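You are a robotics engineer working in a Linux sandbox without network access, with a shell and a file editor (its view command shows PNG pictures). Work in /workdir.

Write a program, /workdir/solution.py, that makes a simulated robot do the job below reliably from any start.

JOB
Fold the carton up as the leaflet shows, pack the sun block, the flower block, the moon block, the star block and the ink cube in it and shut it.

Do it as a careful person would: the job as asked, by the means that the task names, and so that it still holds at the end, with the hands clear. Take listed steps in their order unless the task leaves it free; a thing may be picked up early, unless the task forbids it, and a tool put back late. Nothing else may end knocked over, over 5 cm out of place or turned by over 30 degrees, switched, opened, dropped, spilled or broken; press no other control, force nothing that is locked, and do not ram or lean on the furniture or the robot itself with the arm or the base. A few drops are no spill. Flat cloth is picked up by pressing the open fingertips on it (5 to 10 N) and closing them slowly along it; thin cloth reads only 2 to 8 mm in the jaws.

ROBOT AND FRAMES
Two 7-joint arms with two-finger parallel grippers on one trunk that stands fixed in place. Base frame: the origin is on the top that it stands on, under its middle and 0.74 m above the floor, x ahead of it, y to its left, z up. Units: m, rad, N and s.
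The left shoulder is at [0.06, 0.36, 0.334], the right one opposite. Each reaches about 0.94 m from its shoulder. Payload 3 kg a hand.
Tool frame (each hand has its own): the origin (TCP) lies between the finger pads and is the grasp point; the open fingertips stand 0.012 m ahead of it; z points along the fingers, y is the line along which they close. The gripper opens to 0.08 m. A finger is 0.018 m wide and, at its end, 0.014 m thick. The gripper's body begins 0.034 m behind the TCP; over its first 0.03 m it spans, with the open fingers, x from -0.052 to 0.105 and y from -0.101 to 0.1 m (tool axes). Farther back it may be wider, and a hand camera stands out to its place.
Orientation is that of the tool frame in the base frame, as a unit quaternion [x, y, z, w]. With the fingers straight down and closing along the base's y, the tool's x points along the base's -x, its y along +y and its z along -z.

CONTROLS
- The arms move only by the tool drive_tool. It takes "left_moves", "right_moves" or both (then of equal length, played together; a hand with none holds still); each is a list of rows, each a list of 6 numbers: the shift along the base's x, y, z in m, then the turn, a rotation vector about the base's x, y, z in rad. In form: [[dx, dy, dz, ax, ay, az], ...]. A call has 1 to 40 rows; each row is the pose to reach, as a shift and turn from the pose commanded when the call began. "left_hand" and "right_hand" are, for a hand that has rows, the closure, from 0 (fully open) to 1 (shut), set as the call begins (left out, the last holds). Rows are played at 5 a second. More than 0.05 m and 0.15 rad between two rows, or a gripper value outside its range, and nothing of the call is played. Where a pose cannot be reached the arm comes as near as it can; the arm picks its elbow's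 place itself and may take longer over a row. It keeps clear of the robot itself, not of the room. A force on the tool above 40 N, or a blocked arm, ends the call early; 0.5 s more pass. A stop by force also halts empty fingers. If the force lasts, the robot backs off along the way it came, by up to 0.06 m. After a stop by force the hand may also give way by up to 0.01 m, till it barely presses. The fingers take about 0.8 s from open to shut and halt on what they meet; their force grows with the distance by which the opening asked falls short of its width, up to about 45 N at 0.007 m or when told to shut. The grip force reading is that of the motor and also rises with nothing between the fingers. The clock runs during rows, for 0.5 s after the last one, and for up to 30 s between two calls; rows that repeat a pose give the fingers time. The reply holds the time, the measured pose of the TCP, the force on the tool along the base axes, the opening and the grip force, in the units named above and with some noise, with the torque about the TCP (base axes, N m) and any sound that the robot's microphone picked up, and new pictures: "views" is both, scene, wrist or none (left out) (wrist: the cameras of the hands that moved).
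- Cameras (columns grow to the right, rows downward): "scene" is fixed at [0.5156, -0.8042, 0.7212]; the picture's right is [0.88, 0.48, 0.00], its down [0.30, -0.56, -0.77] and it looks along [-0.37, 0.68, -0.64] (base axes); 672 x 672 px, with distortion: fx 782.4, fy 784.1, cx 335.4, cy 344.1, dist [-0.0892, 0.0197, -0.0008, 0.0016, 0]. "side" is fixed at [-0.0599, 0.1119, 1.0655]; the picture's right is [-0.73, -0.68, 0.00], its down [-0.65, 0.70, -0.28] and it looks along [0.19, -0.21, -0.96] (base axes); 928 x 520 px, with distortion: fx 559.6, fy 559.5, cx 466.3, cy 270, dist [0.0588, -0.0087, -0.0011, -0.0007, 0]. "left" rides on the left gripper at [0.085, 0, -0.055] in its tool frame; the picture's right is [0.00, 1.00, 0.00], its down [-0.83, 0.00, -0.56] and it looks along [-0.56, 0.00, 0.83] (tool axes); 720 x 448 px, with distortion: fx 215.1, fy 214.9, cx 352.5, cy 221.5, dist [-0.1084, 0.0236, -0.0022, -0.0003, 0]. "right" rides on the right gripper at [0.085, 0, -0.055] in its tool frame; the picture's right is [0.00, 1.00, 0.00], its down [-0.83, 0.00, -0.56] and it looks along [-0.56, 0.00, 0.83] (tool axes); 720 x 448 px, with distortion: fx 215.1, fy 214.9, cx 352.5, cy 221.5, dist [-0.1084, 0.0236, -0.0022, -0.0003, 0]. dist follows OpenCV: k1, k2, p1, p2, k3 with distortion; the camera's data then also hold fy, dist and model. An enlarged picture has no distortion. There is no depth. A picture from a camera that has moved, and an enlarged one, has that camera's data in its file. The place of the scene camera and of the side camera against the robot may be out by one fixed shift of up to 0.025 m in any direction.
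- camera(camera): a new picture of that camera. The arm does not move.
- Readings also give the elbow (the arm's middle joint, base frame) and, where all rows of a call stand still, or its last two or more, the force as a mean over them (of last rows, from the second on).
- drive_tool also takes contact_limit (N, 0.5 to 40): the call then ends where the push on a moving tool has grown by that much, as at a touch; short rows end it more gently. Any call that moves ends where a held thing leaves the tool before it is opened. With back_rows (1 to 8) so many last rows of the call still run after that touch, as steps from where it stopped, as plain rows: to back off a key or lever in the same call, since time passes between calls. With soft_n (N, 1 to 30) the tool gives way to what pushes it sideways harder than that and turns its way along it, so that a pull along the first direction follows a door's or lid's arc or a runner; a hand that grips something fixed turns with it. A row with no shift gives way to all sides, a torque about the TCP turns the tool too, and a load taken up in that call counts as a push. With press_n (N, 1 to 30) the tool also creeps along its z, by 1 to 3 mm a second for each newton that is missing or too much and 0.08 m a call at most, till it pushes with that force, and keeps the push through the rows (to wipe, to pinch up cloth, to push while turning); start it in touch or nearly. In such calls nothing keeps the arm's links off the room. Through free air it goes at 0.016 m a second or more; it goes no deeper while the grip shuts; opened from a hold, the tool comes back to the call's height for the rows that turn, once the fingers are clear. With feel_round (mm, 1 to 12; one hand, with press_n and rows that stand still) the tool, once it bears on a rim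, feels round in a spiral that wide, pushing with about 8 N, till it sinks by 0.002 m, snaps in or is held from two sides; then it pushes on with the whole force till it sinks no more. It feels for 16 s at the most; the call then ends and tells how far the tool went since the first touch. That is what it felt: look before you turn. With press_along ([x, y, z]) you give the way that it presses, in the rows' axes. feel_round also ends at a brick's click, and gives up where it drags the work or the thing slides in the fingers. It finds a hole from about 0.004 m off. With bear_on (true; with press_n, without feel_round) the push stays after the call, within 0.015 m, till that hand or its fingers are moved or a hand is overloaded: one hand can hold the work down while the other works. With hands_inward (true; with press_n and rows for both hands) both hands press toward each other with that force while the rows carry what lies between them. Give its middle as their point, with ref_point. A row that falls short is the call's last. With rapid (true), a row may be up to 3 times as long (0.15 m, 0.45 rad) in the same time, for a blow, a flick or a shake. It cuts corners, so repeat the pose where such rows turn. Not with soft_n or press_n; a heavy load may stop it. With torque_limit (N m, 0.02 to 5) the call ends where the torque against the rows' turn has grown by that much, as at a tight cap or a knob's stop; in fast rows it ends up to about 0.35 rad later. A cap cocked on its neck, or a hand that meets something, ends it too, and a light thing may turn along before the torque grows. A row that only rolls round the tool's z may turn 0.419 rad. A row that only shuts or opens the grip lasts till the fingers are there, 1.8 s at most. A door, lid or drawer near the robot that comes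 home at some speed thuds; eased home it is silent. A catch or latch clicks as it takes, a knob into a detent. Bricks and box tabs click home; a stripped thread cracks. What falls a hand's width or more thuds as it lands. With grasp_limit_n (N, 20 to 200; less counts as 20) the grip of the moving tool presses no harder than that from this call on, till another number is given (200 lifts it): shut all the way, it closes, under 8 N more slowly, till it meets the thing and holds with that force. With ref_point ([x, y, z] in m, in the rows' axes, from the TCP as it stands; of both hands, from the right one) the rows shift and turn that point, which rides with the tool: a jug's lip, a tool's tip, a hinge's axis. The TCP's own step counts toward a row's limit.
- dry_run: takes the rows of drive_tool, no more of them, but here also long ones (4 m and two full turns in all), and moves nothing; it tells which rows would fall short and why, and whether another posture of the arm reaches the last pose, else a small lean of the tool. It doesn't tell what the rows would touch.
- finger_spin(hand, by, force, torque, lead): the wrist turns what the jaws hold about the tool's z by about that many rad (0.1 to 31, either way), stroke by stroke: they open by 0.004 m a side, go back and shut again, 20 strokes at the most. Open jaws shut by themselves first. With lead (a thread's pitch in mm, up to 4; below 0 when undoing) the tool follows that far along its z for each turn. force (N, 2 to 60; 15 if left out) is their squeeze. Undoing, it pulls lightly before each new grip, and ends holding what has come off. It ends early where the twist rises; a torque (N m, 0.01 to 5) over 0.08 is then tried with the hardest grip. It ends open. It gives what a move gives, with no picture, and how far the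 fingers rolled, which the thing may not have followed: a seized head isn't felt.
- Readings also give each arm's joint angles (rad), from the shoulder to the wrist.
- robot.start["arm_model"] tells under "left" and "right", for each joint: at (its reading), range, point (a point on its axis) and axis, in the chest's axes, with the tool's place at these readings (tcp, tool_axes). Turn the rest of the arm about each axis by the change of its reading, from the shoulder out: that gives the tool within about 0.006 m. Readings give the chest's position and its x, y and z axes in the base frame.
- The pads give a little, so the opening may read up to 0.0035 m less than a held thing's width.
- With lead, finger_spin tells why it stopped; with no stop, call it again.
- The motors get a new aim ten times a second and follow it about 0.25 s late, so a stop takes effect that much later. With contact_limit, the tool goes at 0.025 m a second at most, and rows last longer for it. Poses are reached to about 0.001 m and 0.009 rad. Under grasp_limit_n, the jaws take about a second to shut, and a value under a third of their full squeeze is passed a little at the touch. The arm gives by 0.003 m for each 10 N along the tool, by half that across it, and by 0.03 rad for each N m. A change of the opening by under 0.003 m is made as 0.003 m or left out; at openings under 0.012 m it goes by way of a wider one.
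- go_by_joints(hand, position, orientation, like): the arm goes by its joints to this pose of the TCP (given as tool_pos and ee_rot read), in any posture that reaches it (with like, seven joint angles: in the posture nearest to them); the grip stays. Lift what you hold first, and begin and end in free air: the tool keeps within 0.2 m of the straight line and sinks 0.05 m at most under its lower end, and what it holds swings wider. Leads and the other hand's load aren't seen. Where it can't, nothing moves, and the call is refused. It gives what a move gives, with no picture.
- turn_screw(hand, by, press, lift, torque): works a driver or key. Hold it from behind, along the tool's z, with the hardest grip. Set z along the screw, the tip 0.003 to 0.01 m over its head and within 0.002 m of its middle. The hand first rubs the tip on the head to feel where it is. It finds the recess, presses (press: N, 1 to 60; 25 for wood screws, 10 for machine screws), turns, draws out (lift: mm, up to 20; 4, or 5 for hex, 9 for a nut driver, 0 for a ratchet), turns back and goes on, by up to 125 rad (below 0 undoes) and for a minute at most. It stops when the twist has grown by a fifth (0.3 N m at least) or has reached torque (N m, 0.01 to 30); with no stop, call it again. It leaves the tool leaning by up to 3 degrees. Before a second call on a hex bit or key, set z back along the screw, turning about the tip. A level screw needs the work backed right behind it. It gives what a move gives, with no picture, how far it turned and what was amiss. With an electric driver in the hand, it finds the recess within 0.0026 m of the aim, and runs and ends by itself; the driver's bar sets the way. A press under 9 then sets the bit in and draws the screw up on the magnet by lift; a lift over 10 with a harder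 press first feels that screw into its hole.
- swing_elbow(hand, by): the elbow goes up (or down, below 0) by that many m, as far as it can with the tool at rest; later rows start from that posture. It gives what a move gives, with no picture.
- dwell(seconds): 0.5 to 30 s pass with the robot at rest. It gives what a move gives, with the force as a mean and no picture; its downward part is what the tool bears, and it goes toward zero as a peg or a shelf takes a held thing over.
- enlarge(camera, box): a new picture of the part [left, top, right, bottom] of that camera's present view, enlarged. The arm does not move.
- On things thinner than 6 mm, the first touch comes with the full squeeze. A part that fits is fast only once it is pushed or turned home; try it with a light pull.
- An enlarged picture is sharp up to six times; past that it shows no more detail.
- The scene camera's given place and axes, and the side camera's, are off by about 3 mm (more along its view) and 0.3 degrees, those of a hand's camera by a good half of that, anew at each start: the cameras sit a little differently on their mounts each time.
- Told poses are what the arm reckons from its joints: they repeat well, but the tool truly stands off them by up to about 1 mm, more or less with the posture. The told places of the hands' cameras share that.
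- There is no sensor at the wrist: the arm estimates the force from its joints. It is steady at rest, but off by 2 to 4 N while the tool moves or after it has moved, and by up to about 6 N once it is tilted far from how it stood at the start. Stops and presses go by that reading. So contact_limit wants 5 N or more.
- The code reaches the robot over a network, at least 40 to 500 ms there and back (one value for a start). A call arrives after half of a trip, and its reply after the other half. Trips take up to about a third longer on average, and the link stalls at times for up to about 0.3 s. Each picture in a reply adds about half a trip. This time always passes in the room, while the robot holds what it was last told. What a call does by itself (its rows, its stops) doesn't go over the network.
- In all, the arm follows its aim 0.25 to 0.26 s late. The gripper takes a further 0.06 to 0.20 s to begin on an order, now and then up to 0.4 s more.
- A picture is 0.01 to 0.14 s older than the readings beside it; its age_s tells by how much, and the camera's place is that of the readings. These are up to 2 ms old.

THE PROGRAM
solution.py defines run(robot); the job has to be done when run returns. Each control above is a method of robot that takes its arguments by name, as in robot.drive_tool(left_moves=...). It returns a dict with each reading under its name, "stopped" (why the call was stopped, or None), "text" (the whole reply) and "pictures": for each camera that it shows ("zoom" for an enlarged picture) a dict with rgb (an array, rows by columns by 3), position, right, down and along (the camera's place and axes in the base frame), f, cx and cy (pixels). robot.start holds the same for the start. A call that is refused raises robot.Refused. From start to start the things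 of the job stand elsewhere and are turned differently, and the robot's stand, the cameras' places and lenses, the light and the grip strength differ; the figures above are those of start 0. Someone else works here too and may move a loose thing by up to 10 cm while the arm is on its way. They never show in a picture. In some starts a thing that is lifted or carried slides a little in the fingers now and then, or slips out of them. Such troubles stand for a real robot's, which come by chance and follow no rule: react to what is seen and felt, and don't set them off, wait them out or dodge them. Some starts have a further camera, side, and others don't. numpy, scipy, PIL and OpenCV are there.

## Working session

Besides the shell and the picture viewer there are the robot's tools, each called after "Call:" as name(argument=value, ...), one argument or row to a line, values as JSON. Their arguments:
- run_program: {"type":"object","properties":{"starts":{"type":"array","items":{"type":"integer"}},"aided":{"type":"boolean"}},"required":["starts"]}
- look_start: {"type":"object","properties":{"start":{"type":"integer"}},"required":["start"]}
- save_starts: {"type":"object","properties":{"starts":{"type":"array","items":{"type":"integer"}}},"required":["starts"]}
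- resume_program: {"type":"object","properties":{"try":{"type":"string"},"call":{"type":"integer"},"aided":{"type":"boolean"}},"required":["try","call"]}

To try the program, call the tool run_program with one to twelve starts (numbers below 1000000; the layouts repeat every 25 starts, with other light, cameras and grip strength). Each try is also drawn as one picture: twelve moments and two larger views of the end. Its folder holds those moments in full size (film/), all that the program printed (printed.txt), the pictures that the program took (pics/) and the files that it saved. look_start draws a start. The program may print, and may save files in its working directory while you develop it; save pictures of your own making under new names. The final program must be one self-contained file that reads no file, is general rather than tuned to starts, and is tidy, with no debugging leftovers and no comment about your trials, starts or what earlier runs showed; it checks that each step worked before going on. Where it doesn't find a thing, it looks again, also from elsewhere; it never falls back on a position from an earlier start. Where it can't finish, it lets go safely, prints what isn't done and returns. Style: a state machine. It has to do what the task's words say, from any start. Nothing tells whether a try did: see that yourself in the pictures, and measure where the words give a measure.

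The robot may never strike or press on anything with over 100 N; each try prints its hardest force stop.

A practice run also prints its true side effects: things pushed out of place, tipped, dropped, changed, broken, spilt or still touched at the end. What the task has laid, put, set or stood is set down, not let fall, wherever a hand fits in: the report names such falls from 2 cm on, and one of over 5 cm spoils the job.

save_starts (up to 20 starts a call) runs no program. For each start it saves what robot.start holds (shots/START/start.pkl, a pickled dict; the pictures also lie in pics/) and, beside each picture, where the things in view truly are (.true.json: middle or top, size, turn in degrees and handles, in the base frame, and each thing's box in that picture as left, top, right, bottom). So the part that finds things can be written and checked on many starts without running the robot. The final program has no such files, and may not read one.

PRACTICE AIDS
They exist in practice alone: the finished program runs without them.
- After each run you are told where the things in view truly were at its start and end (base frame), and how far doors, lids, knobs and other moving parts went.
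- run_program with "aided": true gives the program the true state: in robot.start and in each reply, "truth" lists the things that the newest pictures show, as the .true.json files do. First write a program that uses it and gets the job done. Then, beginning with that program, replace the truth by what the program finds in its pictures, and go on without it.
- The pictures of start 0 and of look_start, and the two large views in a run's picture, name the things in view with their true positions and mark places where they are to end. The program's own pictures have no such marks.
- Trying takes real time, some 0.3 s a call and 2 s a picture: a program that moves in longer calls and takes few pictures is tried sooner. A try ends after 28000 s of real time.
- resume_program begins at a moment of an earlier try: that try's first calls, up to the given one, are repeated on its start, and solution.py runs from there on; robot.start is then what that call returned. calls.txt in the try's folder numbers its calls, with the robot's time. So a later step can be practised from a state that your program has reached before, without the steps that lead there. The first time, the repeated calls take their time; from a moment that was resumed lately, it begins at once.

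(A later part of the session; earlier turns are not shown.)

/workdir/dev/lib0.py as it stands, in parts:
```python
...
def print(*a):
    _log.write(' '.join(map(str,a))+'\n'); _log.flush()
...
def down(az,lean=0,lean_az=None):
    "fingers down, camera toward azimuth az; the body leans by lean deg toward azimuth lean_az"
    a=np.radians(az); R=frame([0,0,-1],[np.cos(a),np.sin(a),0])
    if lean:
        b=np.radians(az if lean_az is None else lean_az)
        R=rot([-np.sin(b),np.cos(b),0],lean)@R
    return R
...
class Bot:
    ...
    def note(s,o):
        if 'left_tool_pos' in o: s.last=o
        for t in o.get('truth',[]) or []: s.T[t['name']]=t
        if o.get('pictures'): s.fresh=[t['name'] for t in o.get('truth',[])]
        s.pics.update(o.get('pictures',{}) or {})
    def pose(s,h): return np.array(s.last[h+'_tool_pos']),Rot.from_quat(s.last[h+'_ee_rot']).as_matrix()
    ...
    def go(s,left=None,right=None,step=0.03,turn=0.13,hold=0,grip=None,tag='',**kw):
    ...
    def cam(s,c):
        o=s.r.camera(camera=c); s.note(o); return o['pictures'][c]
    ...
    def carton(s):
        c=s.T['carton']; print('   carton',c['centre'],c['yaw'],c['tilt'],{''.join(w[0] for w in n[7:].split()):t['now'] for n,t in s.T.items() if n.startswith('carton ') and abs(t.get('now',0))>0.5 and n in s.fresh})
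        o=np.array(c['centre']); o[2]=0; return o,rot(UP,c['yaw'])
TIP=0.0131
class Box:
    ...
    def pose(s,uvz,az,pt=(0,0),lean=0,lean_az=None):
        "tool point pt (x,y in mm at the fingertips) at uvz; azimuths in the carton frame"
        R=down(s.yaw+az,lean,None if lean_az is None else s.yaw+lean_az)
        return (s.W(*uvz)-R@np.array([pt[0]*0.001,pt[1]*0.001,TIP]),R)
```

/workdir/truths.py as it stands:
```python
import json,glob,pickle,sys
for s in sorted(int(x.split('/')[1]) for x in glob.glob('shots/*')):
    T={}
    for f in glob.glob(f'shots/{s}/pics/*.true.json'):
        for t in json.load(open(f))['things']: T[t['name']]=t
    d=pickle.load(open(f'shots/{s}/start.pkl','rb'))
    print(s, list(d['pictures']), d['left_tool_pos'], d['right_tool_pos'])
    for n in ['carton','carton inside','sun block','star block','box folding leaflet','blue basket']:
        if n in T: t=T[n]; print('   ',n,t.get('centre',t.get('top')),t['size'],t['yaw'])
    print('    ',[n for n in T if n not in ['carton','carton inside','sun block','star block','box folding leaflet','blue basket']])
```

View /workdir/v/leaf.png

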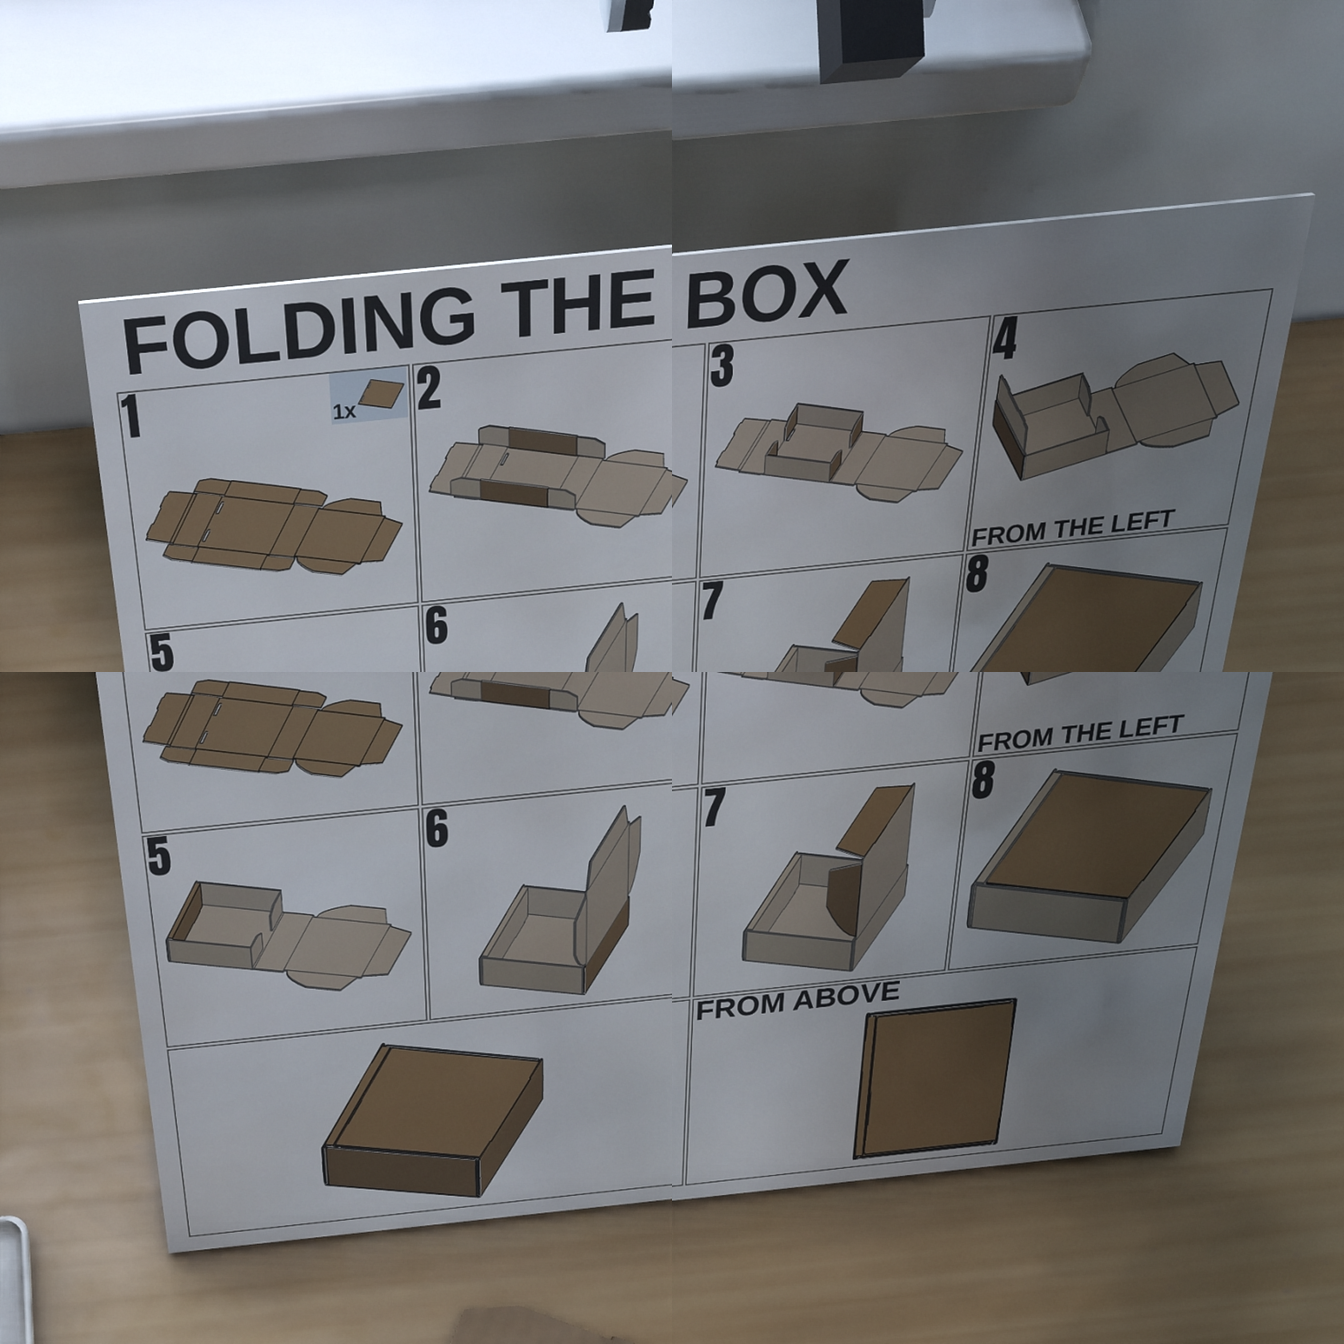

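```bash
cd /workdir && cat dev/e9.py; ./lg 60; cat runs/022_start20/calls.txt | cut -c1-150; ls runs/022_start20 runs/022_start20/film runs/022_start20/pics; python3 truths.py
```

```text
def run(robot):
    b=Bot(robot)
    def rep(): b.note(robot.enlarge(camera='left',box=[60,40,660,413])); b.carton()
    b.go(left=(np.array([0.4,0.2,0.4]),down(150)),right=(np.array([0.5,-0.35,0.42]),down(180)))
    p=np.array([0.16,-0.15,0.03]); R=down(90)
    b.go(left=[(p+[0,0,0.2],R),(p,R)]); rep()
    def at(d,z,az=90,lean=0): return (np.array([p[0]+d[0],p[1]+d[1],z]),down(az,lean))
    for z,st in ((0.009,0.004),(0.013,0.004),(0.009,0.02),(0.009,0.001)):
        b.go(left=[at((0,0),0.018),at((0,0),z)],step=0.002,hold=1,tag=f'press {z} {st}')
        b.go(left=at((0.03,0),z),step=st,tag='+x'); rep()
        b.go(left=at((0,0),z),step=st,tag='-x'); rep()
    z=0.009
    b.go(left=at((0,0),z,110),turn=0.04,tag='twist'); rep()
    b.go(left=at((0,0),z,90),turn=0.04,tag='twist'); rep()
    b.go(left=[at((0,0),0.03),at((0,0),0.03,90,25)])
    b.go(left=[at((0,0),0.02,90,25),at((0,0),0.012,90,25)],step=0.002,hold=1,tag='lean')
    b.go(left=at((0.03,0),0.012,90,25),step=0.004,tag='+x'); rep()
    b.go(left=at((0,0),0.012,90,25),step=0.004,tag='-x'); rep()
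    b.go(left=at((0,0),0.06))
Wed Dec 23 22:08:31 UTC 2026
[] #2 t=6.9 
   l p=109 -150 113 e=0.1 -0.5 -0.4 F=0 1 -0 op=48 q=1.9 0.3 -0.4 2.4 0.2 0.5 1.6
   r p=390 -75 313 e=0.3 -0.2 0.2 F=-0 0 1 op=48 q=0.5 -0.3 0.2 2.5 0.1 1.0 0.4
[] #3 t=9.7 
   l p=109 -150 19 e=0.4 0.2 -0.2 F=-1 0 0 op=48 q=1.8 0.5 -0.2 2.3 0.4 0.3 1.5
   r p=390 -75 19 e=-0.5 -0.4 -0.0 F=0 -1 0 op=48 q=0.6 0.4 0.1 2.6 -0.2 0.2 0.6
[touch] #4 t=11.3 
   l p=109 -150 13 e=-0.0 -0.1 2.2 F=-0 1 5 op=48
   r p=390 -75 13 e=-0.3 -0.2 1.5 F=-0 -2 4 op=48
{1: np.float64(0.1999999999999988), -1: np.float64(-0.5000000000000004)}
[edge] #5 t=13.2 
   l p=114 -148 13 e=-2.5 -0.5 -0.4 F=-7 -2 -1 op=48
   r p=385 -76 14 e=2.6 0.4 0.7 F=7 1 0 op=48
[lifted] #6 t=14.4 
   l p=114 -149 19 e=-2.6 -0.7 -0.5 F=-6 -2 -2 op=48
   r p=385 -76 19 e=2.3 0.2 0.2 F=9 2 -0 op=48
   carton [0.244, -0.093, 0.007] -165.0 0 {'bw': -0.8}
[carried] #8 t=17.0 
   l p=100 -155 19 e=-2.8 -0.4 -0.3 F=-5 1 -0 op=48
   r p=380 -155 19 e=2.5 -0.3 0.5 F=7 0 -1 op=48
   carton [0.24, -0.135, 0.008] 180.0 1 {'bw': -0.8}
[lifted] #10 t=18.6 
   l p=100 -155 27 e=-2.5 0.2 -0.4 F=-8 0 -1 op=48
   r p=380 -155 28 e=2.7 0.0 1.1 F=8 -1 -0 op=48
   carton [0.24, -0.135, 0.016] 180.0 1 {'bw': -0.8}
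[sq 123] #12 t=20.7 
   l p=100 -155 27 e=-8.0 -0.1 -0.4 F=-20 1 -0 op=48
   r p=379 -155 29 e=6.7 0.0 2.2 F=20 -1 -1 op=48
   carton [0.24, -0.135, 0.016] 180.0 1 {'bw': -0.8}
[sq 121] #14 t=22.1 
   l p=99 -155 26 e=-10.2 0.0 -0.9 F=-23 2 -1 op=48
   r p=379 -155 29 e=8.4 0.4 2.3 F=24 -3 -0 op=48
   carton [0.24, -0.135, 0.016] 180.0 1 {'bw': -0.8}
[sq 119] #16 t=23.5 
   l p=100 -155 27 e=-11.3 0.2 -0.5 F=-23 2 -1 op=48
   r p=378 -155 30 e=9.9 0.1 3.1 F=24 -2 0 op=48
   carton [0.24, -0.135, 0.002] 180.0 0 {'ls': 19.5, 'rs': 16.9}
[rel] #18 t=27.5 
   l p=96 -156 14 e=-0.4 -0.6 -0.4 F=0 0 1 op=48
   r p=384 -155 13 e=0.0 0.4 -0.3 F=0 -1 1 op=48
   carton [0.241, -0.135, 0.002] 180.0 0 {'ls': 6.1, 'rs': 3.8}
1 6.9 s drive_tool
2 9.7 s drive_tool
3 11.3 s drive_tool
4 13.2 s drive_tool
5 14.4 s drive_tool
6 14.5 s enlarge
7 17.0 s drive_tool
8 17.1 s enlarge
9 18.6 s drive_tool
10 18.7 s enlarge
11 20.7 s drive_tool
12 20.8 s enlarge
13 22.1 s drive_tool
14 22.2 s enlarge
15 23.5 s drive_tool
16 23.6 s enlarge
17 27.5 s drive_tool
18 27.6 s enlarge
runs/022_start20:
calls.txt
film
film.png
log.txt
pics
printed.txt
solution.py

runs/022_start20/film:
00_0s.png
01_0s.png
02_7s.png
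03_7s.png
04_13s.png
05_13s.png
06_19s.png
07_19s.png
08_28s.png
09_28s.png
10_28s.png
11_28s.png

runs/022_start20/pics:
000_left.json
000_left.png
000_right.json
000_right.png
000_scene.json
000_scene.png
000_side.json
000_side.png
008_zoom.json
008_zoom.png
010_zoom.json
010_zoom.png
013_zoom.json
013_zoom.png
015_zoom.json
015_zoom.png
017_zoom.json
017_zoom.png
019_zoom.json
019_zoom.png
022_zoom.json
022_zoom.png
0 ['scene', 'right', 'left', 'side'] [0.5625, 0.3465, 0.2901] [0.6279, -0.1494, 0.2971]
    carton [0.136, -0.174, 0.002] [0.163, 0.143, 0.003] 165.0
    carton inside [0.136, -0.175, 0.003] [0.136, 0.106] 165.0
    sun block [0.053, 0.096, 0.014] [0.03, 0.03, 0.02] -85.0
    star block [0.296, 0.116, 0.014] [0.03, 0.03, 0.02] -85.0
    box folding leaflet [0.461, -0.238, 0.133] [0.42, 0.193, 0.265] -96.0
    blue basket [0.478, 0.29, 0.04] [0.29, 0.22, 0.08] -90.0
     ['flower block', 'moon block', 'ink cube', 'yellow t-shirt']
1 ['scene', 'right', 'left', 'side'] [0.5571, 0.0542, 0.338] [0.445, -0.5136, 0.3424]
    carton [0.144, 0.151, 0.002] [0.163, 0.143, 0.003] -4.0
    carton inside [0.144, 0.153, 0.003] [0.136, 0.106] -4.0
    sun block [0.251, -0.142, 0.014] [0.03, 0.03, 0.02] 88.0
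    star block [0.007, -0.132, 0.014] [0.03, 0.03, 0.02] 88.0
     ['flower block', 'moon block', 'ink cube', 'desk fan vanes', 'desk fan speed dial', 'desk fan']
2 ['scene', 'right', 'left', 'side'] [0.5481, 0.3888, 0.2407] [0.5797, -0.076, 0.2799]
    carton [0.129, -0.153, 0.002] [0.163, 0.143, 0.003] -179.0
    carton inside [0.129, -0.154, 0.003] [0.136, 0.106] -179.0
    sun block [0.042, 0.113, 0.014] [0.03, 0.03, 0.02] -88.0
    star block [0.286, 0.122, 0.014] [0.03, 0.03, 0.02] -88.0
    box folding leaflet [0.473, -0.155, 0.133] [0.42, 0.193, 0.265] -84.0
    blue basket [0.478, 0.29, 0.04] [0.29, 0.22, 0.08] -90.0
     ['flower block', 'moon block', 'ink cube', 'yellow t-shirt', 'carton left front ear', 'carton left side']
3 ['scene', 'right', 'left', 'side'] [0.5863, 0.3144, 0.3156] [0.6052, -0.115, 0.2946]
    carton [0.146, -0.139, 0.002] [0.163, 0.143, 0.003] 166.0
    carton inside [0.146, -0.141, 0.003] [0.136, 0.106] 166.0
    sun block [0.027, 0.115, 0.014] [0.03, 0.03, 0.02] -92.0
    star block [0.271, 0.108, 0.014] [0.03, 0.03, 0.02] -92.0
    box folding leaflet [0.452, -0.194, 0.133] [0.42, 0.193, 0.265] -101.0
    blue basket [0.478, 0.29, 0.04] [0.29, 0.22, 0.08] -90.0
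     ['flower block', 'moon block', 'ink cube', 'yellow t-shirt', 'carton left front ear']
4 ['scene', 'right', 'left', 'side'] [0.5501, 0.2887, 0.3212] [0.5466, -0.2218, 0.3084]
    carton [0.123, -0.158, 0.002] [0.163, 0.143, 0.003] 151.0
    carton inside [0.122, -0.16, 0.003] [0.136, 0.106] 151.0
    sun block [0.071, 0.113, 0.014] [0.03, 0.03, 0.02] -91.0
    star block [0.315, 0.107, 0.014] [0.03, 0.03, 0.02] -91.0
    box folding leaflet [0.423, -0.196, 0.133] [0.42, 0.193, 0.265] -90.0
    blue basket [0.478, 0.29, 0.04] [0.29, 0.22, 0.08] -90.0
     ['flower block', 'moon block', 'ink cube', 'yellow t-shirt', 'carton left front ear']
5 ['scene', 'right', 'left', 'side'] [0.4815, 0.4041, 0.3362] [0.5294, -0.0428, 0.3278]
    carton [0.183, -0.108, 0.002] [0.163, 0.143, 0.003] -146.0
    carton inside [0.184, -0.109, 0.003] [0.136, 0.106] -146.0
    sun block [0.022, 0.133, 0.014] [0.03, 0.03, 0.02] -85.0
    star block [0.265, 0.156, 0.014] [0.03, 0.03, 0.02] -85.0
    box folding leaflet [0.51, -0.051, 0.133] [0.42, 0.193, 0.265] -89.0
    blue basket [0.478, 0.34, 0.04] [0.29, 0.22, 0.08] -90.0
     ['flower block', 'moon block', 'ink cube', 'yellow t-shirt', 'carton left back ear', 'carton left lid wing', 'carton left side']
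6 ['scene', 'right', 'left', 'side'] [0.6247, 0.2931, 0.3353] [0.6484, -0.1972, 0.2523]
    carton [0.137, -0.119, 0.002] [0.163, 0.143, 0.003] 174.0
    carton inside [0.137, -0.121, 0.003] [0.136, 0.106] 174.0
    sun block [0.069, 0.113, 0.014] [0.03, 0.03, 0.02] -94.0
    star block [0.312, 0.095, 0.014] [0.03, 0.03, 0.02] -94.0
    box folding leaflet [0.421, -0.248, 0.133] [0.42, 0.193, 0.265] -88.0
    blue basket [0.478, 0.29, 0.04] [0.29, 0.22, 0.08] -90.0
     ['flower block', 'moon block', 'ink cube', 'yellow t-shirt']
7 ['scene', 'right', 'left', 'side'] [0.519, 0.4262, 0.2345] [0.5934, -0.1835, 0.329]
    carton [0.107, -0.188, 0.002] [0.163, 0.143, 0.003] 162.0
    carton inside [0.107, -0.19, 0.003] [0.136, 0.106] 162.0
    sun block [0.035, 0.104, 0.014] [0.03, 0.03, 0.02] -85.0
    star block [0.278, 0.125, 0.014] [0.03, 0.03, 0.02] -85.0
    box folding leaflet [0.401, -0.256, 0.133] [0.42, 0.193, 0.265] -91.0
    blue basket [0.478, 0.29, 0.04] [0.29, 0.22, 0.08] -90.0
     ['flower block', 'moon block', 'ink cube', 'yellow t-shirt']
8 ['scene', 'right', 'left', 'side'] [0.4861, 0.3924, 0.2853] [0.6429, -0.1683, 0.2406]
    carton [0.13, -0.146, 0.002] [0.163, 0.143, 0.003] 172.0
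    carton inside [0.13, -0.148, 0.003] [0.136, 0.106] 172.0
    sun block [0.043, 0.131, 0.014] [0.03, 0.03, 0.02] -87.0
    star block [0.287, 0.145, 0.014] [0.03, 0.03, 0.02] -87.0
    box folding leaflet [0.4, -0.226, 0.133] [0.42, 0.193, 0.265] -95.0
    blue basket [0.478, 0.34, 0.04] [0.29, 0.22, 0.08] -90.0
     ['flower block', 'moon block', 'ink cube', 'yellow t-shirt']
9 ['scene', 'right', 'left', 'side'] [0.5087, 0.4382, 0.2953] [0.6279, -0.0411, 0.3355]
    carton [0.191, -0.113, 0.002] [0.163, 0.143, 0.003] 148.0
    carton inside [0.19, -0.115, 0.003] [0.136, 0.106] 148.0
    sun block [0.041, 0.165, 0.014] [0.03, 0.03, 0.02] -97.0
    star block [0.283, 0.134, 0.014] [0.03, 0.03, 0.02] -97.0
    box folding leaflet [0.497, -0.111, 0.133] [0.42, 0.193, 0.265] -99.0
    blue basket [0.478, 0.34, 0.04] [0.29, 0.22, 0.08] -90.0
     ['flower block', 'moon block', 'ink cube', 'yellow t-shirt', 'carton left front ear']
10 ['scene', 'right', 'left', 'side'] [0.4378, 0.3604, 0.3321] [0.6057, -0.0887, 0.2872]
    carton [0.162, -0.109, 0.002] [0.163, 0.143, 0.003] -173.0
    carton inside [0.162, -0.111, 0.003] [0.136, 0.106] -173.0
    sun block [0.059, 0.13, 0.014] [0.03, 0.03, 0.02] -87.0
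    star block [0.303, 0.143, 0.014] [0.03, 0.03, 0.02] -87.0
    box folding leaflet [0.496, -0.122, 0.133] [0.42, 0.193, 0.265] -83.0
    blue basket [0.478, 0.34, 0.04] [0.29, 0.22, 0.08] -90.0
     ['flower block', 'moon block', 'ink cube', 'yellow t-shirt', 'carton left side', 'carton left back ear']
11 ['scene', 'right', 'left', 'side'] [0.5271, 0.2898, 0.2762] [0.5872, -0.1653, 0.2838]
    carton [0.138, -0.196, 0.002] [0.163, 0.143, 0.003] -176.0
    carton inside [0.138, -0.198, 0.003] [0.136, 0.106] -176.0
    sun block [0.025, 0.113, 0.014] [0.03, 0.03, 0.02] -90.0
    star block [0.269, 0.113, 0.014] [0.03, 0.03, 0.02] -90.0
    box folding leaflet [0.445, -0.177, 0.133] [0.42, 0.193, 0.265] -81.0
    blue basket [0.478, 0.29, 0.04] [0.29, 0.22, 0.08] -90.0
     ['flower block', 'moon block', 'ink cube', 'yellow t-shirt', 'carton left side']
12 ['scene', 'right', 'left', 'side'] [0.4926, 0.3461, 0.3157] [0.6793, -0.0397, 0.2445]
    carton [0.19, -0.155, 0.002] [0.163, 0.143, 0.003] 172.0
    carton inside [0.19, -0.157, 0.003] [0.136, 0.106] 172.0
    sun block [0.049, 0.151, 0.014] [0.03, 0.03, 0.02] -95.0
    star block [0.292, 0.128, 0.014] [0.03, 0.03, 0.02] -95.0
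    box folding leaflet [0.5, -0.056, 0.133] [0.42, 0.193, 0.265] -84.0
    blue basket [0.478, 0.34, 0.04] [0.29, 0.22, 0.08] -90.0
     ['flower block', 'moon block', 'ink cube', 'yellow t-shirt', 'carton left front ear']
13 ['scene', 'right', 'left', 'side'] [0.5131, 0.4339, 0.2672] [0.6215, -0.0742, 0.2739]
    carton [0.116, -0.143, 0.002] [0.163, 0.143, 0.003] 170.0
    carton inside [0.116, -0.144, 0.003] [0.136, 0.106] 170.0
    sun block [0.062, 0.093, 0.014] [0.03, 0.03, 0.02] -85.0
    star block [0.304, 0.116, 0.014] [0.03, 0.03, 0.02] -85.0
    box folding leaflet [0.414, -0.175, 0.133] [0.42, 0.193, 0.265] -91.0
    blue basket [0.478, 0.29, 0.04] [0.29, 0.22, 0.08] -90.0
     ['flower block', 'moon block', 'ink cube', 'yellow t-shirt']
14 ['scene', 'right', 'left', 'side'] [0.5311, 0.4116, 0.2451] [0.5981, -0.1305, 0.2922]
    carton [0.207, -0.119, 0.002] [0.163, 0.143, 0.003] 167.0
    carton inside [0.207, -0.121, 0.003] [0.136, 0.106] 167.0
    sun block [0.071, 0.15, 0.014] [0.03, 0.03, 0.02] -101.0
    star block [0.311, 0.103, 0.014] [0.03, 0.03, 0.02] -101.0
    box folding leaflet [0.519, -0.086, 0.133] [0.42, 0.193, 0.265] -91.0
    blue basket [0.478, 0.34, 0.04] [0.29, 0.22, 0.08] -90.0
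     ['flower block', 'moon block', 'ink cube', 'yellow t-shirt', 'carton left front ear', 'carton left side', 'carton left back ear']
15 ['scene', 'right', 'left', 'side'] [0.4986, 0.3953, 0.3407] [0.598, 0.0109, 0.2327]
    carton [0.161, -0.119, 0.002] [0.163, 0.143, 0.003] -171.0
    carton inside [0.161, -0.121, 0.003] [0.136, 0.106] -171.0
    sun block [0.032, 0.123, 0.014] [0.03, 0.03, 0.02] -87.0
    star block [0.276, 0.138, 0.014] [0.03, 0.03, 0.02] -87.0
    box folding leaflet [0.524, -0.063, 0.133] [0.42, 0.193, 0.265] -91.0
    blue basket [0.478, 0.34, 0.04] [0.29, 0.22, 0.08] -90.0
     ['flower block', 'moon block', 'ink cube', 'yellow t-shirt', 'carton left front ear', 'carton left side', 'carton left back ear']
16 ['scene', 'right', 'left', 'side'] [0.4389, 0.4686, 0.3423] [0.4857, 0.006, 0.2914]
    carton [0.134, -0.138, 0.002] [0.163, 0.143, 0.003] -179.0
    carton inside [0.134, -0.14, 0.003] [0.136, 0.106] -179.0
    sun block [0.021, 0.169, 0.014] [0.03, 0.03, 0.02] -104.0
    star block [0.258, 0.11, 0.014] [0.03, 0.03, 0.02] -104.0
    box folding leaflet [0.423, -0.174, 0.133] [0.42, 0.193, 0.265] -96.0
    blue basket [0.478, 0.34, 0.04] [0.29, 0.22, 0.08] -90.0
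     ['flower block', 'moon block', 'ink cube', 'yellow t-shirt', 'carton left front ear', 'carton left side', 'carton left back ear']
17 ['scene', 'right', 'left', 'side'] [0.5297, 0.1697, 0.2963] [0.5087, -0.256, 0.3339]
    carton [0.15, -0.178, 0.002] [0.163, 0.143, 0.003] 169.0
    carton inside [0.149, -0.18, 0.003] [0.136, 0.106] 169.0
    sun block [0.007, 0.101, 0.014] [0.03, 0.03, 0.02] -88.0
    star block [0.251, 0.107, 0.014] [0.03, 0.03, 0.02] -88.0
    box folding leaflet [0.453, -0.193, 0.133] [0.42, 0.193, 0.265] -78.0
    blue basket [0.478, 0.29, 0.04] [0.29, 0.22, 0.08] -90.0
     ['flower block', 'moon block', 'ink cube', 'yellow t-shirt', 'carton left side', 'carton left back ear', 'carton left front ear']
18 ['scene', 'right', 'left', 'side'] [0.5557, 0.4233, 0.304] [0.5976, -0.0541, 0.2776]
    carton [0.158, -0.137, 0.002] [0.163, 0.143, 0.003] 147.0
    carton inside [0.157, -0.139, 0.003] [0.136, 0.106] 147.0
    sun block [0.033, 0.158, 0.014] [0.03, 0.03, 0.02] -96.0
    star block [0.276, 0.132, 0.014] [0.03, 0.03, 0.02] -96.0
    box folding leaflet [0.419, -0.222, 0.133] [0.42, 0.193, 0.265] -96.0
    blue basket [0.478, 0.34, 0.04] [0.29, 0.22, 0.08] -90.0
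     ['flower block', 'moon block', 'ink cube', 'yellow t-shirt', 'carton left front ear']
19 ['scene', 'right', 'left', 'side'] [0.5188, 0.4271, 0.3262] [0.5594, -0.0399, 0.3204]
    carton [0.179, -0.134, 0.002] [0.163, 0.143, 0.003] 173.0
    carton inside [0.179, -0.136, 0.003] [0.136, 0.106] 173.0
    sun block [0.048, 0.152, 0.014] [0.03, 0.03, 0.02] -92.0
    star block [0.292, 0.143, 0.014] [0.03, 0.03, 0.02] -92.0
    box folding leaflet [0.514, -0.087, 0.133] [0.42, 0.193, 0.265] -89.0
    blue basket [0.478, 0.34, 0.04] [0.29, 0.22, 0.08] -90.0
     ['flower block', 'moon block', 'ink cube', 'yellow t-shirt', 'carton left front ear', 'carton left side']
20 ['scene', 'right', 'left', 'side'] [0.3658, 0.4089, 0.301] [0.6185, 0.0413, 0.2786]
    carton [0.244, -0.093, 0.002] [0.163, 0.143, 0.003] -165.0
    carton inside [0.245, -0.095, 0.003] [0.136, 0.106] -165.0
    sun block [0.041, 0.163, 0.014] [0.03, 0.03, 0.02] -95.0
    star block [0.284, 0.144, 0.014] [0.03, 0.03, 0.02] -95.0
    box folding leaflet [0.515, -0.046, 0.133] [0.42, 0.193, 0.265] -88.0
    blue basket [0.478, 0.34, 0.04] [0.29, 0.22, 0.08] -90.0
     ['flower block', 'moon block', 'ink cube', 'yellow t-shirt', 'carton left side', 'carton left front ear', 'carton left back ear', 'order tray']
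21 ['scene', 'right', 'left', 'side'] [0.4811, 0.2965, 0.3057] [0.6806, -0.1362, 0.25]
    carton [0.152, -0.149, 0.002] [0.163, 0.143, 0.003] 166.0
    carton inside [0.152, -0.151, 0.003] [0.136, 0.106] 166.0
    sun block [0.023, 0.11, 0.014] [0.03, 0.03, 0.02] -82.0
    star block [0.265, 0.145, 0.014] [0.03, 0.03, 0.02] -82.0
    box folding leaflet [0.432, -0.184, 0.133] [0.42, 0.193, 0.265] -102.0
    blue basket [0.478, 0.34, 0.04] [0.29, 0.22, 0.08] -90.0
     ['flower block', 'moon block', 'ink cube', 'yellow t-shirt']
22 ['scene', 'right', 'left', 'side'] [0.6238, 0.2525, 0.2442] [0.6062, -0.2833, 0.2769]
    carton [0.179, -0.177, 0.002] [0.163, 0.143, 0.003] -152.0
    carton inside [0.18, -0.179, 0.003] [0.136, 0.106] -152.0
    sun block [0.042, 0.123, 0.014] [0.03, 0.03, 0.02] -96.0
    star block [0.284, 0.099, 0.014] [0.03, 0.03, 0.02] -96.0
    box folding leaflet [0.482, -0.206, 0.133] [0.42, 0.193, 0.265] -79.0
    blue basket [0.478, 0.29, 0.04] [0.29, 0.22, 0.08] -90.0
     ['flower block', 'moon block', 'ink cube', 'yellow t-shirt', 'carton left lid wing', 'carton left back ear', 'carton lid flap', 'fabric ink pad', 'carton lid']
23 ['scene', 'right', 'left', 'side'] [0.5038, 0.4594, 0.3324] [0.4049, -0.0694, 0.2336]
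    carton [0.167, -0.091, 0.002] [0.163, 0.143, 0.003] 160.0
    carton inside [0.166, -0.092, 0.003] [0.136, 0.106] 160.0
    sun block [0.045, 0.144, 0.014] [0.03, 0.03, 0.02] -91.0
    star block [0.289, 0.138, 0.014] [0.03, 0.03, 0.02] -91.0
    box folding leaflet [0.462, -0.05, 0.133] [0.42, 0.193, 0.265] -87.0
    blue basket [0.478, 0.34, 0.04] [0.29, 0.22, 0.08] -90.0
     ['flower block', 'moon block', 'ink cube', 'carton left front ear', 'carton left side', 'carton front wall', 'yellow t-shirt', 'carton wall top', 'carton inner wall', 'carton left back ear']
24 ['scene', 'right', 'left', 'side'] [0.5795, 0.0237, 0.2401] [0.4482, -0.3694, 0.2981]
    carton [0.169, 0.13, 0.002] [0.163, 0.143, 0.003] 15.0
    carton inside [0.169, 0.132, 0.003] [0.136, 0.106] 15.0
    sun block [0.24, -0.138, 0.014] [0.03, 0.03, 0.02] 96.0
    star block [-0.003, -0.161, 0.014] [0.03, 0.03, 0.02] 96.0
     ['flower block', 'moon block', 'ink cube', 'carton right front ear', 'carton right side', 'desk fan vanes', 'desk fan speed dial', 'carton inner wall', 'carton wall top']
25 ['scene', 'right', 'left', 'side'] [0.4835, 0.3311, 0.2775] [0.5154, -0.1751, 0.3127]
    carton [0.136, -0.174, 0.002] [0.163, 0.143, 0.003] 165.0
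    carton inside [0.136, -0.175, 0.003] [0.136, 0.106] 165.0
    sun block [0.053, 0.096, 0.014] [0.03, 0.03, 0.02] -85.0
    star block [0.296, 0.116, 0.014] [0.03, 0.03, 0.02] -85.0
    box folding leaflet [0.461, -0.238, 0.133] [0.42, 0.193, 0.265] -96.0
    blue basket [0.478, 0.29, 0.04] [0.29, 0.22, 0.08] -90.0
     ['flower block', 'moon block', 'ink cube', 'yellow t-shirt', 'carton left front ear', 'carton left side', 'carton left back ear']
26 ['scene', 'right', 'left', 'side'] [0.6011, 0.0464, 0.3014] [0.513, -0.4344, 0.2497]
    carton [0.144, 0.151, 0.002] [0.163, 0.143, 0.003] -4.0
    carton inside [0.144, 0.153, 0.003] [0.136, 0.106] -4.0
    sun block [0.251, -0.142, 0.014] [0.03, 0.03, 0.02] 88.0
    star block [0.007, -0.132, 0.014] [0.03, 0.03, 0.02] 88.0
     ['flower block', 'moon block', 'ink cube', 'desk fan speed dial', 'desk fan vanes', 'desk fan', 'right low cupboard door']
50 ['scene', 'right', 'left', 'side'] [0.5209, 0.3549, 0.2924] [0.6373, -0.2048, 0.3231]
    carton [0.136, -0.174, 0.002] [0.163, 0.143, 0.003] 165.0
    carton inside [0.136, -0.175, 0.003] [0.136, 0.106] 165.0
    sun block [0.053, 0.096, 0.014] [0.03, 0.03, 0.02] -85.0
    star block [0.296, 0.116, 0.014] [0.03, 0.03, 0.02] -85.0
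    box folding leaflet [0.461, -0.238, 0.133] [0.42, 0.193, 0.265] -96.0
    blue basket [0.478, 0.29, 0.04] [0.29, 0.22, 0.08] -90.0
     ['flower block', 'moon block', 'ink cube', 'yellow t-shirt']
```

View /workdir/v/rect.png

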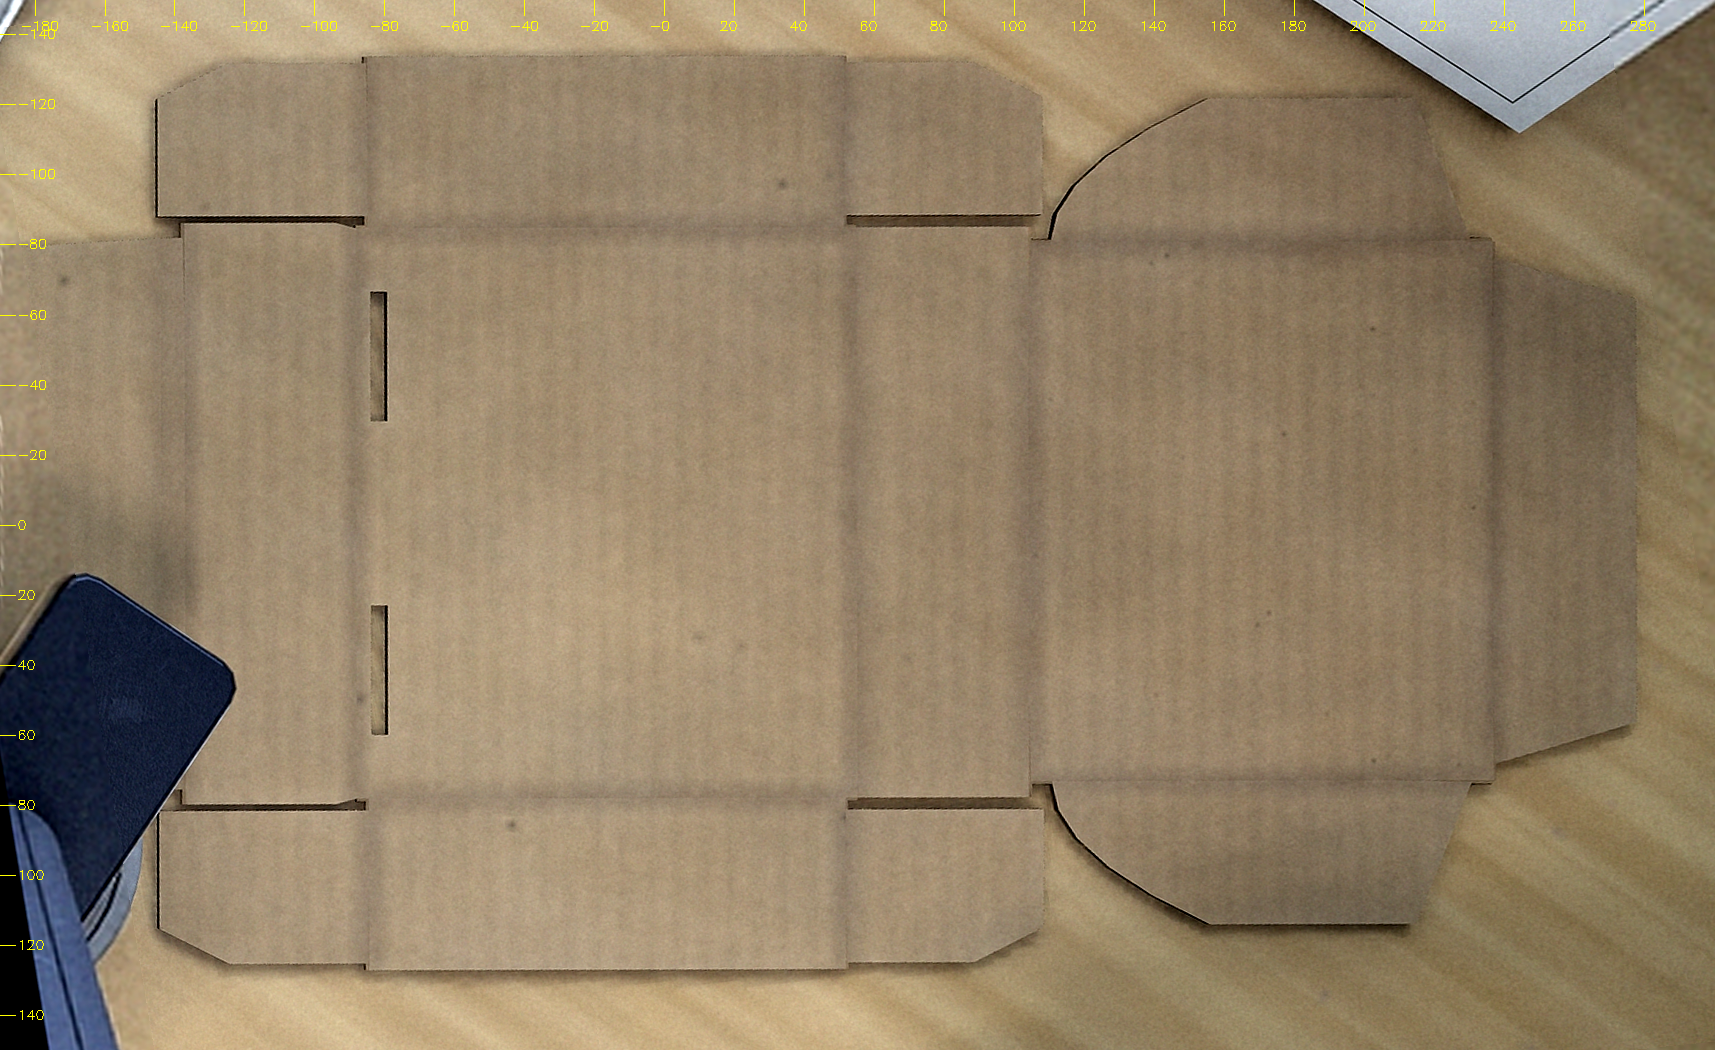

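```bash
cd /workdir && cat > dev/replay.py <<'EOF'

# ---- practice only: record replies, replay the first calls of an earlier try ----
import pickle as _pk, os as _os, traceback as _tb
_inner=run
class _Tape:
    def __init__(s,robot):
        s._r=robot; s._n=0; s.Refused=robot.Refused; s._old=[]; s._f=open('tape.pkl','wb')
        if _RESUME:
            with open(_RESUME[0],'rb') as f:
                s._old=[_pk.load(f) for _ in range(_RESUME[1]+1)]
            s.start=s._unpack(s._old[0][2]); _pk.dump(s._old[0],s._f)
        else:
            s.start=robot.start; _pk.dump(('start',{},s._pack(robot.start)),s._f)
    def _pack(s,o):
        o=dict(o)
        if o.get('pictures'): o['pictures']={k:{**c,'rgb':cv2.imencode('.png',c['rgb'])[1].tobytes()} for k,c in o['pictures'].items()}
        return o
    def _unpack(s,o):
        o=dict(o)
        if o.get('pictures'): o['pictures']={k:{**c,'rgb':cv2.imdecode(np.frombuffer(c['rgb'],'u1'),1)} for k,c in o['pictures'].items()}
        return o
    def __getattr__(s,name):
        def call(**kw):
            s._n+=1
            if s._n<len(s._old):
                e=s._old[s._n]; _pk.dump(e,s._f); s._f.flush()
                if e[0]!=name: print('REPLAY MISMATCH',s._n,e[0],name); raise SystemExit
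                for k in ('left_moves','right_moves'):
                    if (k in kw)!=(k in e[1]) or k in kw and np.abs(np.array(kw[k][-1])-e[1][k][-1]).max()>3e-4: print('REPLAY DIFFERS',s._n,k)
                if s._n==len(s._old)-1: print('=== live from here')
                if 'refused' in e[2]: raise s.Refused(e[2]['refused'])
                return s._unpack(e[2])
            try: o=getattr(s._r,name)(**kw)
            except s.Refused as x:
                _pk.dump((name,kw,{'refused':str(x)}),s._f); s._f.flush(); raise
            _pk.dump((name,kw,s._pack(o)),s._f); s._f.flush(); return o
        return call
def run(robot):
    try: _inner(_Tape(robot))
    except SystemExit: pass
    except Exception: print(_tb.format_exc())
EOF
cat > mk <<'EOF'
#!/bin/bash
# mk exp [run call]
cd /workdir
if [ -n "$2" ]; then R="('$(ls -d /workdir/runs/$2*)/tape.pkl',$3)"; else R=None; fi
(cat dev/lib0.py dev/$1.py; echo "_RESUME=$R"; cat dev/replay.py) > solution.py
python3 -m py_compile solution.py && echo ok $R
EOF
cat > lg <<'EOF'
#!/bin/bash
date; f=$(ls -td /workdir/runs/*|head -1); echo $f
if grep -q '=== live' $f/log.txt; then sed -n '/=== live/,$p' $f/log.txt; else cat $f/log.txt; fi | cut -c1-230 | tail -${1:-200}
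EOF
chmod +x mk lg
cat > dev/e10.py <<'EOF'
def run(robot):
    b=Bot(robot)
    B=Box(0.2443,-0.093,-165); dz={1:0,-1:0}
    def rep(): b.note(robot.enlarge(camera='right',box=[60,40,660,413])); b.carton()
    def P(s,u,z,lean=0,v=20): return B.pose((s*u,v,z+dz[s]),0,(-s*9.5,0),lean,0 if s>0 else 180)
    b.go(left=[P(1,136,100)],right=[(np.array([0.5,-0.05,0.38]),down(200)),P(-1,136,300)],grip={'left':0.4,'right':0.4})
    def both(seq,**kw): return b.go(left=[P(1,*a) for a in seq],right=[P(-1,*a) for a in seq],hold=1,**kw)
    both([(136,6)])
    both([(136,-2)],step=0.002,tag='touch')
    for s,h in ((1,'left'),(-1,'right')): dz[s]=(b.pose(h)[0][2]-TIP)*1000
    both([(136,0.3),(132,0.3),(130,0.3),(128,0.3),(128,6)],step=0.003,tag='edge')
    B=Box(0.24,-0.135,180)
    both([(128,6)],step=0.01,turn=0.05,tag='carried')
    both([(128,14),(123,14),(119,14)],step=0.002,tag='buckle'); rep()
    both([(126,14),(134,14),(134,0.7)],step=0.003,tag=f'rel'); rep()
    def arc(t,pre=3): 
        t=np.radians(t); return (81.8+48.5*np.cos(t)+1.5*np.sin(t)-pre, min(25,max(0.7,48.5*np.sin(t)-2.5)))
    both([(130,0.7),arc(5)],step=0.002,tag='5')
    both([arc(t,4) for t in (10,15,20)],step=0.003,tag='20'); rep()
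    both([arc(t) for t in (25,30,35,40,45)],step=0.004,tag='45'); rep()
    both([arc(t,1) for t in (55,65,75,90)],step=0.005,tag='90'); rep()
    def over(t,r=32):
        a=np.radians(t); k=(t-90)/85
        return (81.8+r*np.cos(a)+1.5*np.sin(a),1.5+r*np.sin(a)-1.5*np.cos(a),22*min(1,k*1.5))
    both([over(t) for t in (100,110,120,130)],step=0.005,tag='130'); rep()
    both([over(t) for t in (140,150,160,170)],step=0.005,tag='170'); rep(); b.cam('scene')
    both([(55,30,20),(85,55,5),(100,60,0)],step=0.01,tag='off'); rep(); b.cam('scene')
EOF
./mk e10
```

```text
ok None
```

Call:
run_program(
  starts=[20],
  aided=true,
)

```text
start 20: the program ran to its end; ended at 40 s after 24 calls; force stops 2, the hardest at 42 N; side effects: none; picture: runs/023_start20/film.png
truly, at the start (base frame, m): carton middle [0.244, -0.093, 0.002], turned -165.0 degrees; sun block middle [0.041, 0.163, 0.014], turned -95.0 degrees; carton inside top [0.245, -0.095, 0.003], turned -165.0 degrees; flower block middle [0.102, 0.158, 0.014], turned -95.0 degrees; moon block middle [0.223, 0.149, 0.014], turned -95.0 degrees; star block middle [0.284, 0.144, 0.014], turned -95.0 degrees; ink cube middle [0.162, 0.153, 0.014], turned -95.0 degrees; box folding leaflet middle [0.515, -0.046, 0.133], turned -88.0 degrees; yellow t-shirt middle [0.481, 0.35, 0.036], its own corners (two of the hem, then the upper outer ends) [[0.402, 0.345, 0.005], [0.474, 0.353, 0.005], [0.53, 0.251, 0.005], [0.426, 0.426, 0.005]], the middle of its top edge [0.565, 0.327, 0.009], 20% lying open; blue basket middle [0.478, 0.34, 0.04], turned -90.0 degrees; carton left side middle [0.347, -0.066, 0.002], turned to -0.0 degrees (shut 90.0, open 0.0); carton left front ear middle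 [0.322, 0.028, 0.002], turned to -0.0 degrees (shut 90.0, open 0.0); carton left back ear middle [0.371, -0.159, 0.002], turned to 0.0 degrees (shut 90.0, open 0.0); order tray middle [0.162, 0.153, 0.005], turned -5.0 degrees
truly, at the end (base frame, m): carton middle [0.262, -0.135, 0.002], turned -180.0 degrees; sun block middle [0.041, 0.163, 0.014], turned -95.0 degrees; carton inside top [0.262, -0.136, 0.003], turned -180.0 degrees; flower block middle [0.102, 0.158, 0.014], turned -95.0 degrees; moon block middle [0.223, 0.149, 0.014], turned -95.0 degrees; star block middle [0.284, 0.144, 0.014], turned -95.0 degrees; ink cube middle [0.162, 0.153, 0.014], turned -95.0 degrees; carton left side middle [0.346, -0.135, 0.026], turned to 85.0 degrees (shut 90.0, open 0.0); carton right side middle [0.168, -0.135, 0.023], turned to 59.4 degrees (shut 90.0, open 0.0); carton left back ear middle [0.354, -0.229, 0.025], turned to -16.6 degrees (shut 90.0, open 0.0); carton right back ear middle [0.169, -0.231, 0.023], turned to -0.0 degrees (shut 90.0, open 0.0); carton left front ear middle [0.354, -0.038, 0.025], turned to -16.3 degrees (shut 90.0, open 0.0); carton back wall middle [0.262, -0.231, 0.002], turned to -0.0 degrees (shut 90.0, open 0.0); carton right front ear middle [0.168, -0.037, 0.023], turned to -0.0 degrees (shut 90.0, open 0.0); carton front wall middle [0.262, -0.038, 0.002], turned to 0.1 degrees (shut 90.0, open 0.0); carton wall top middle [0.262, -0.011, 0.002], turned to -0.0 degrees (shut 90.0, open 0.0)
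truly, parts that move: carton left side turns from 90 (shut) to 0 (open) degrees: -0 at the start, -0 to 151.2 on the way, 85 at the end; carton left front ear turns from 90 (shut) to 0 (open) degrees: -0 at the start, -37.3 to -0 on the way, -16.3 at the end; carton left back ear turns from 90 (shut) to 0 (open) degrees: 0 at the start, -37.8 to 0 on the way, -16.6 at the end; carton right side turns from 90 (shut) to 0 (open) degrees: -0 at the start, -0 to 107.9 on the way, 59.4 at the end; carton right back ear turns from 90 (shut) to 0 (open) degrees: 0 at the start, 0 to 0 on the way, -0 at the end; carton right front ear turns from 90 (shut) to 0 (open) degrees: -0 at the start, -0 to -0 on the way, -0 at the end; carton back wall turns from 90 (shut) to 0 (open) degrees: -0 at the start, -0.8 to 0.7 on the way, -0 at the end; carton right lid wing turns from 90 (shut) to 0 (open) degrees: 0 at the start, 0 to 0.4 on the way, 0.4 at the end
```

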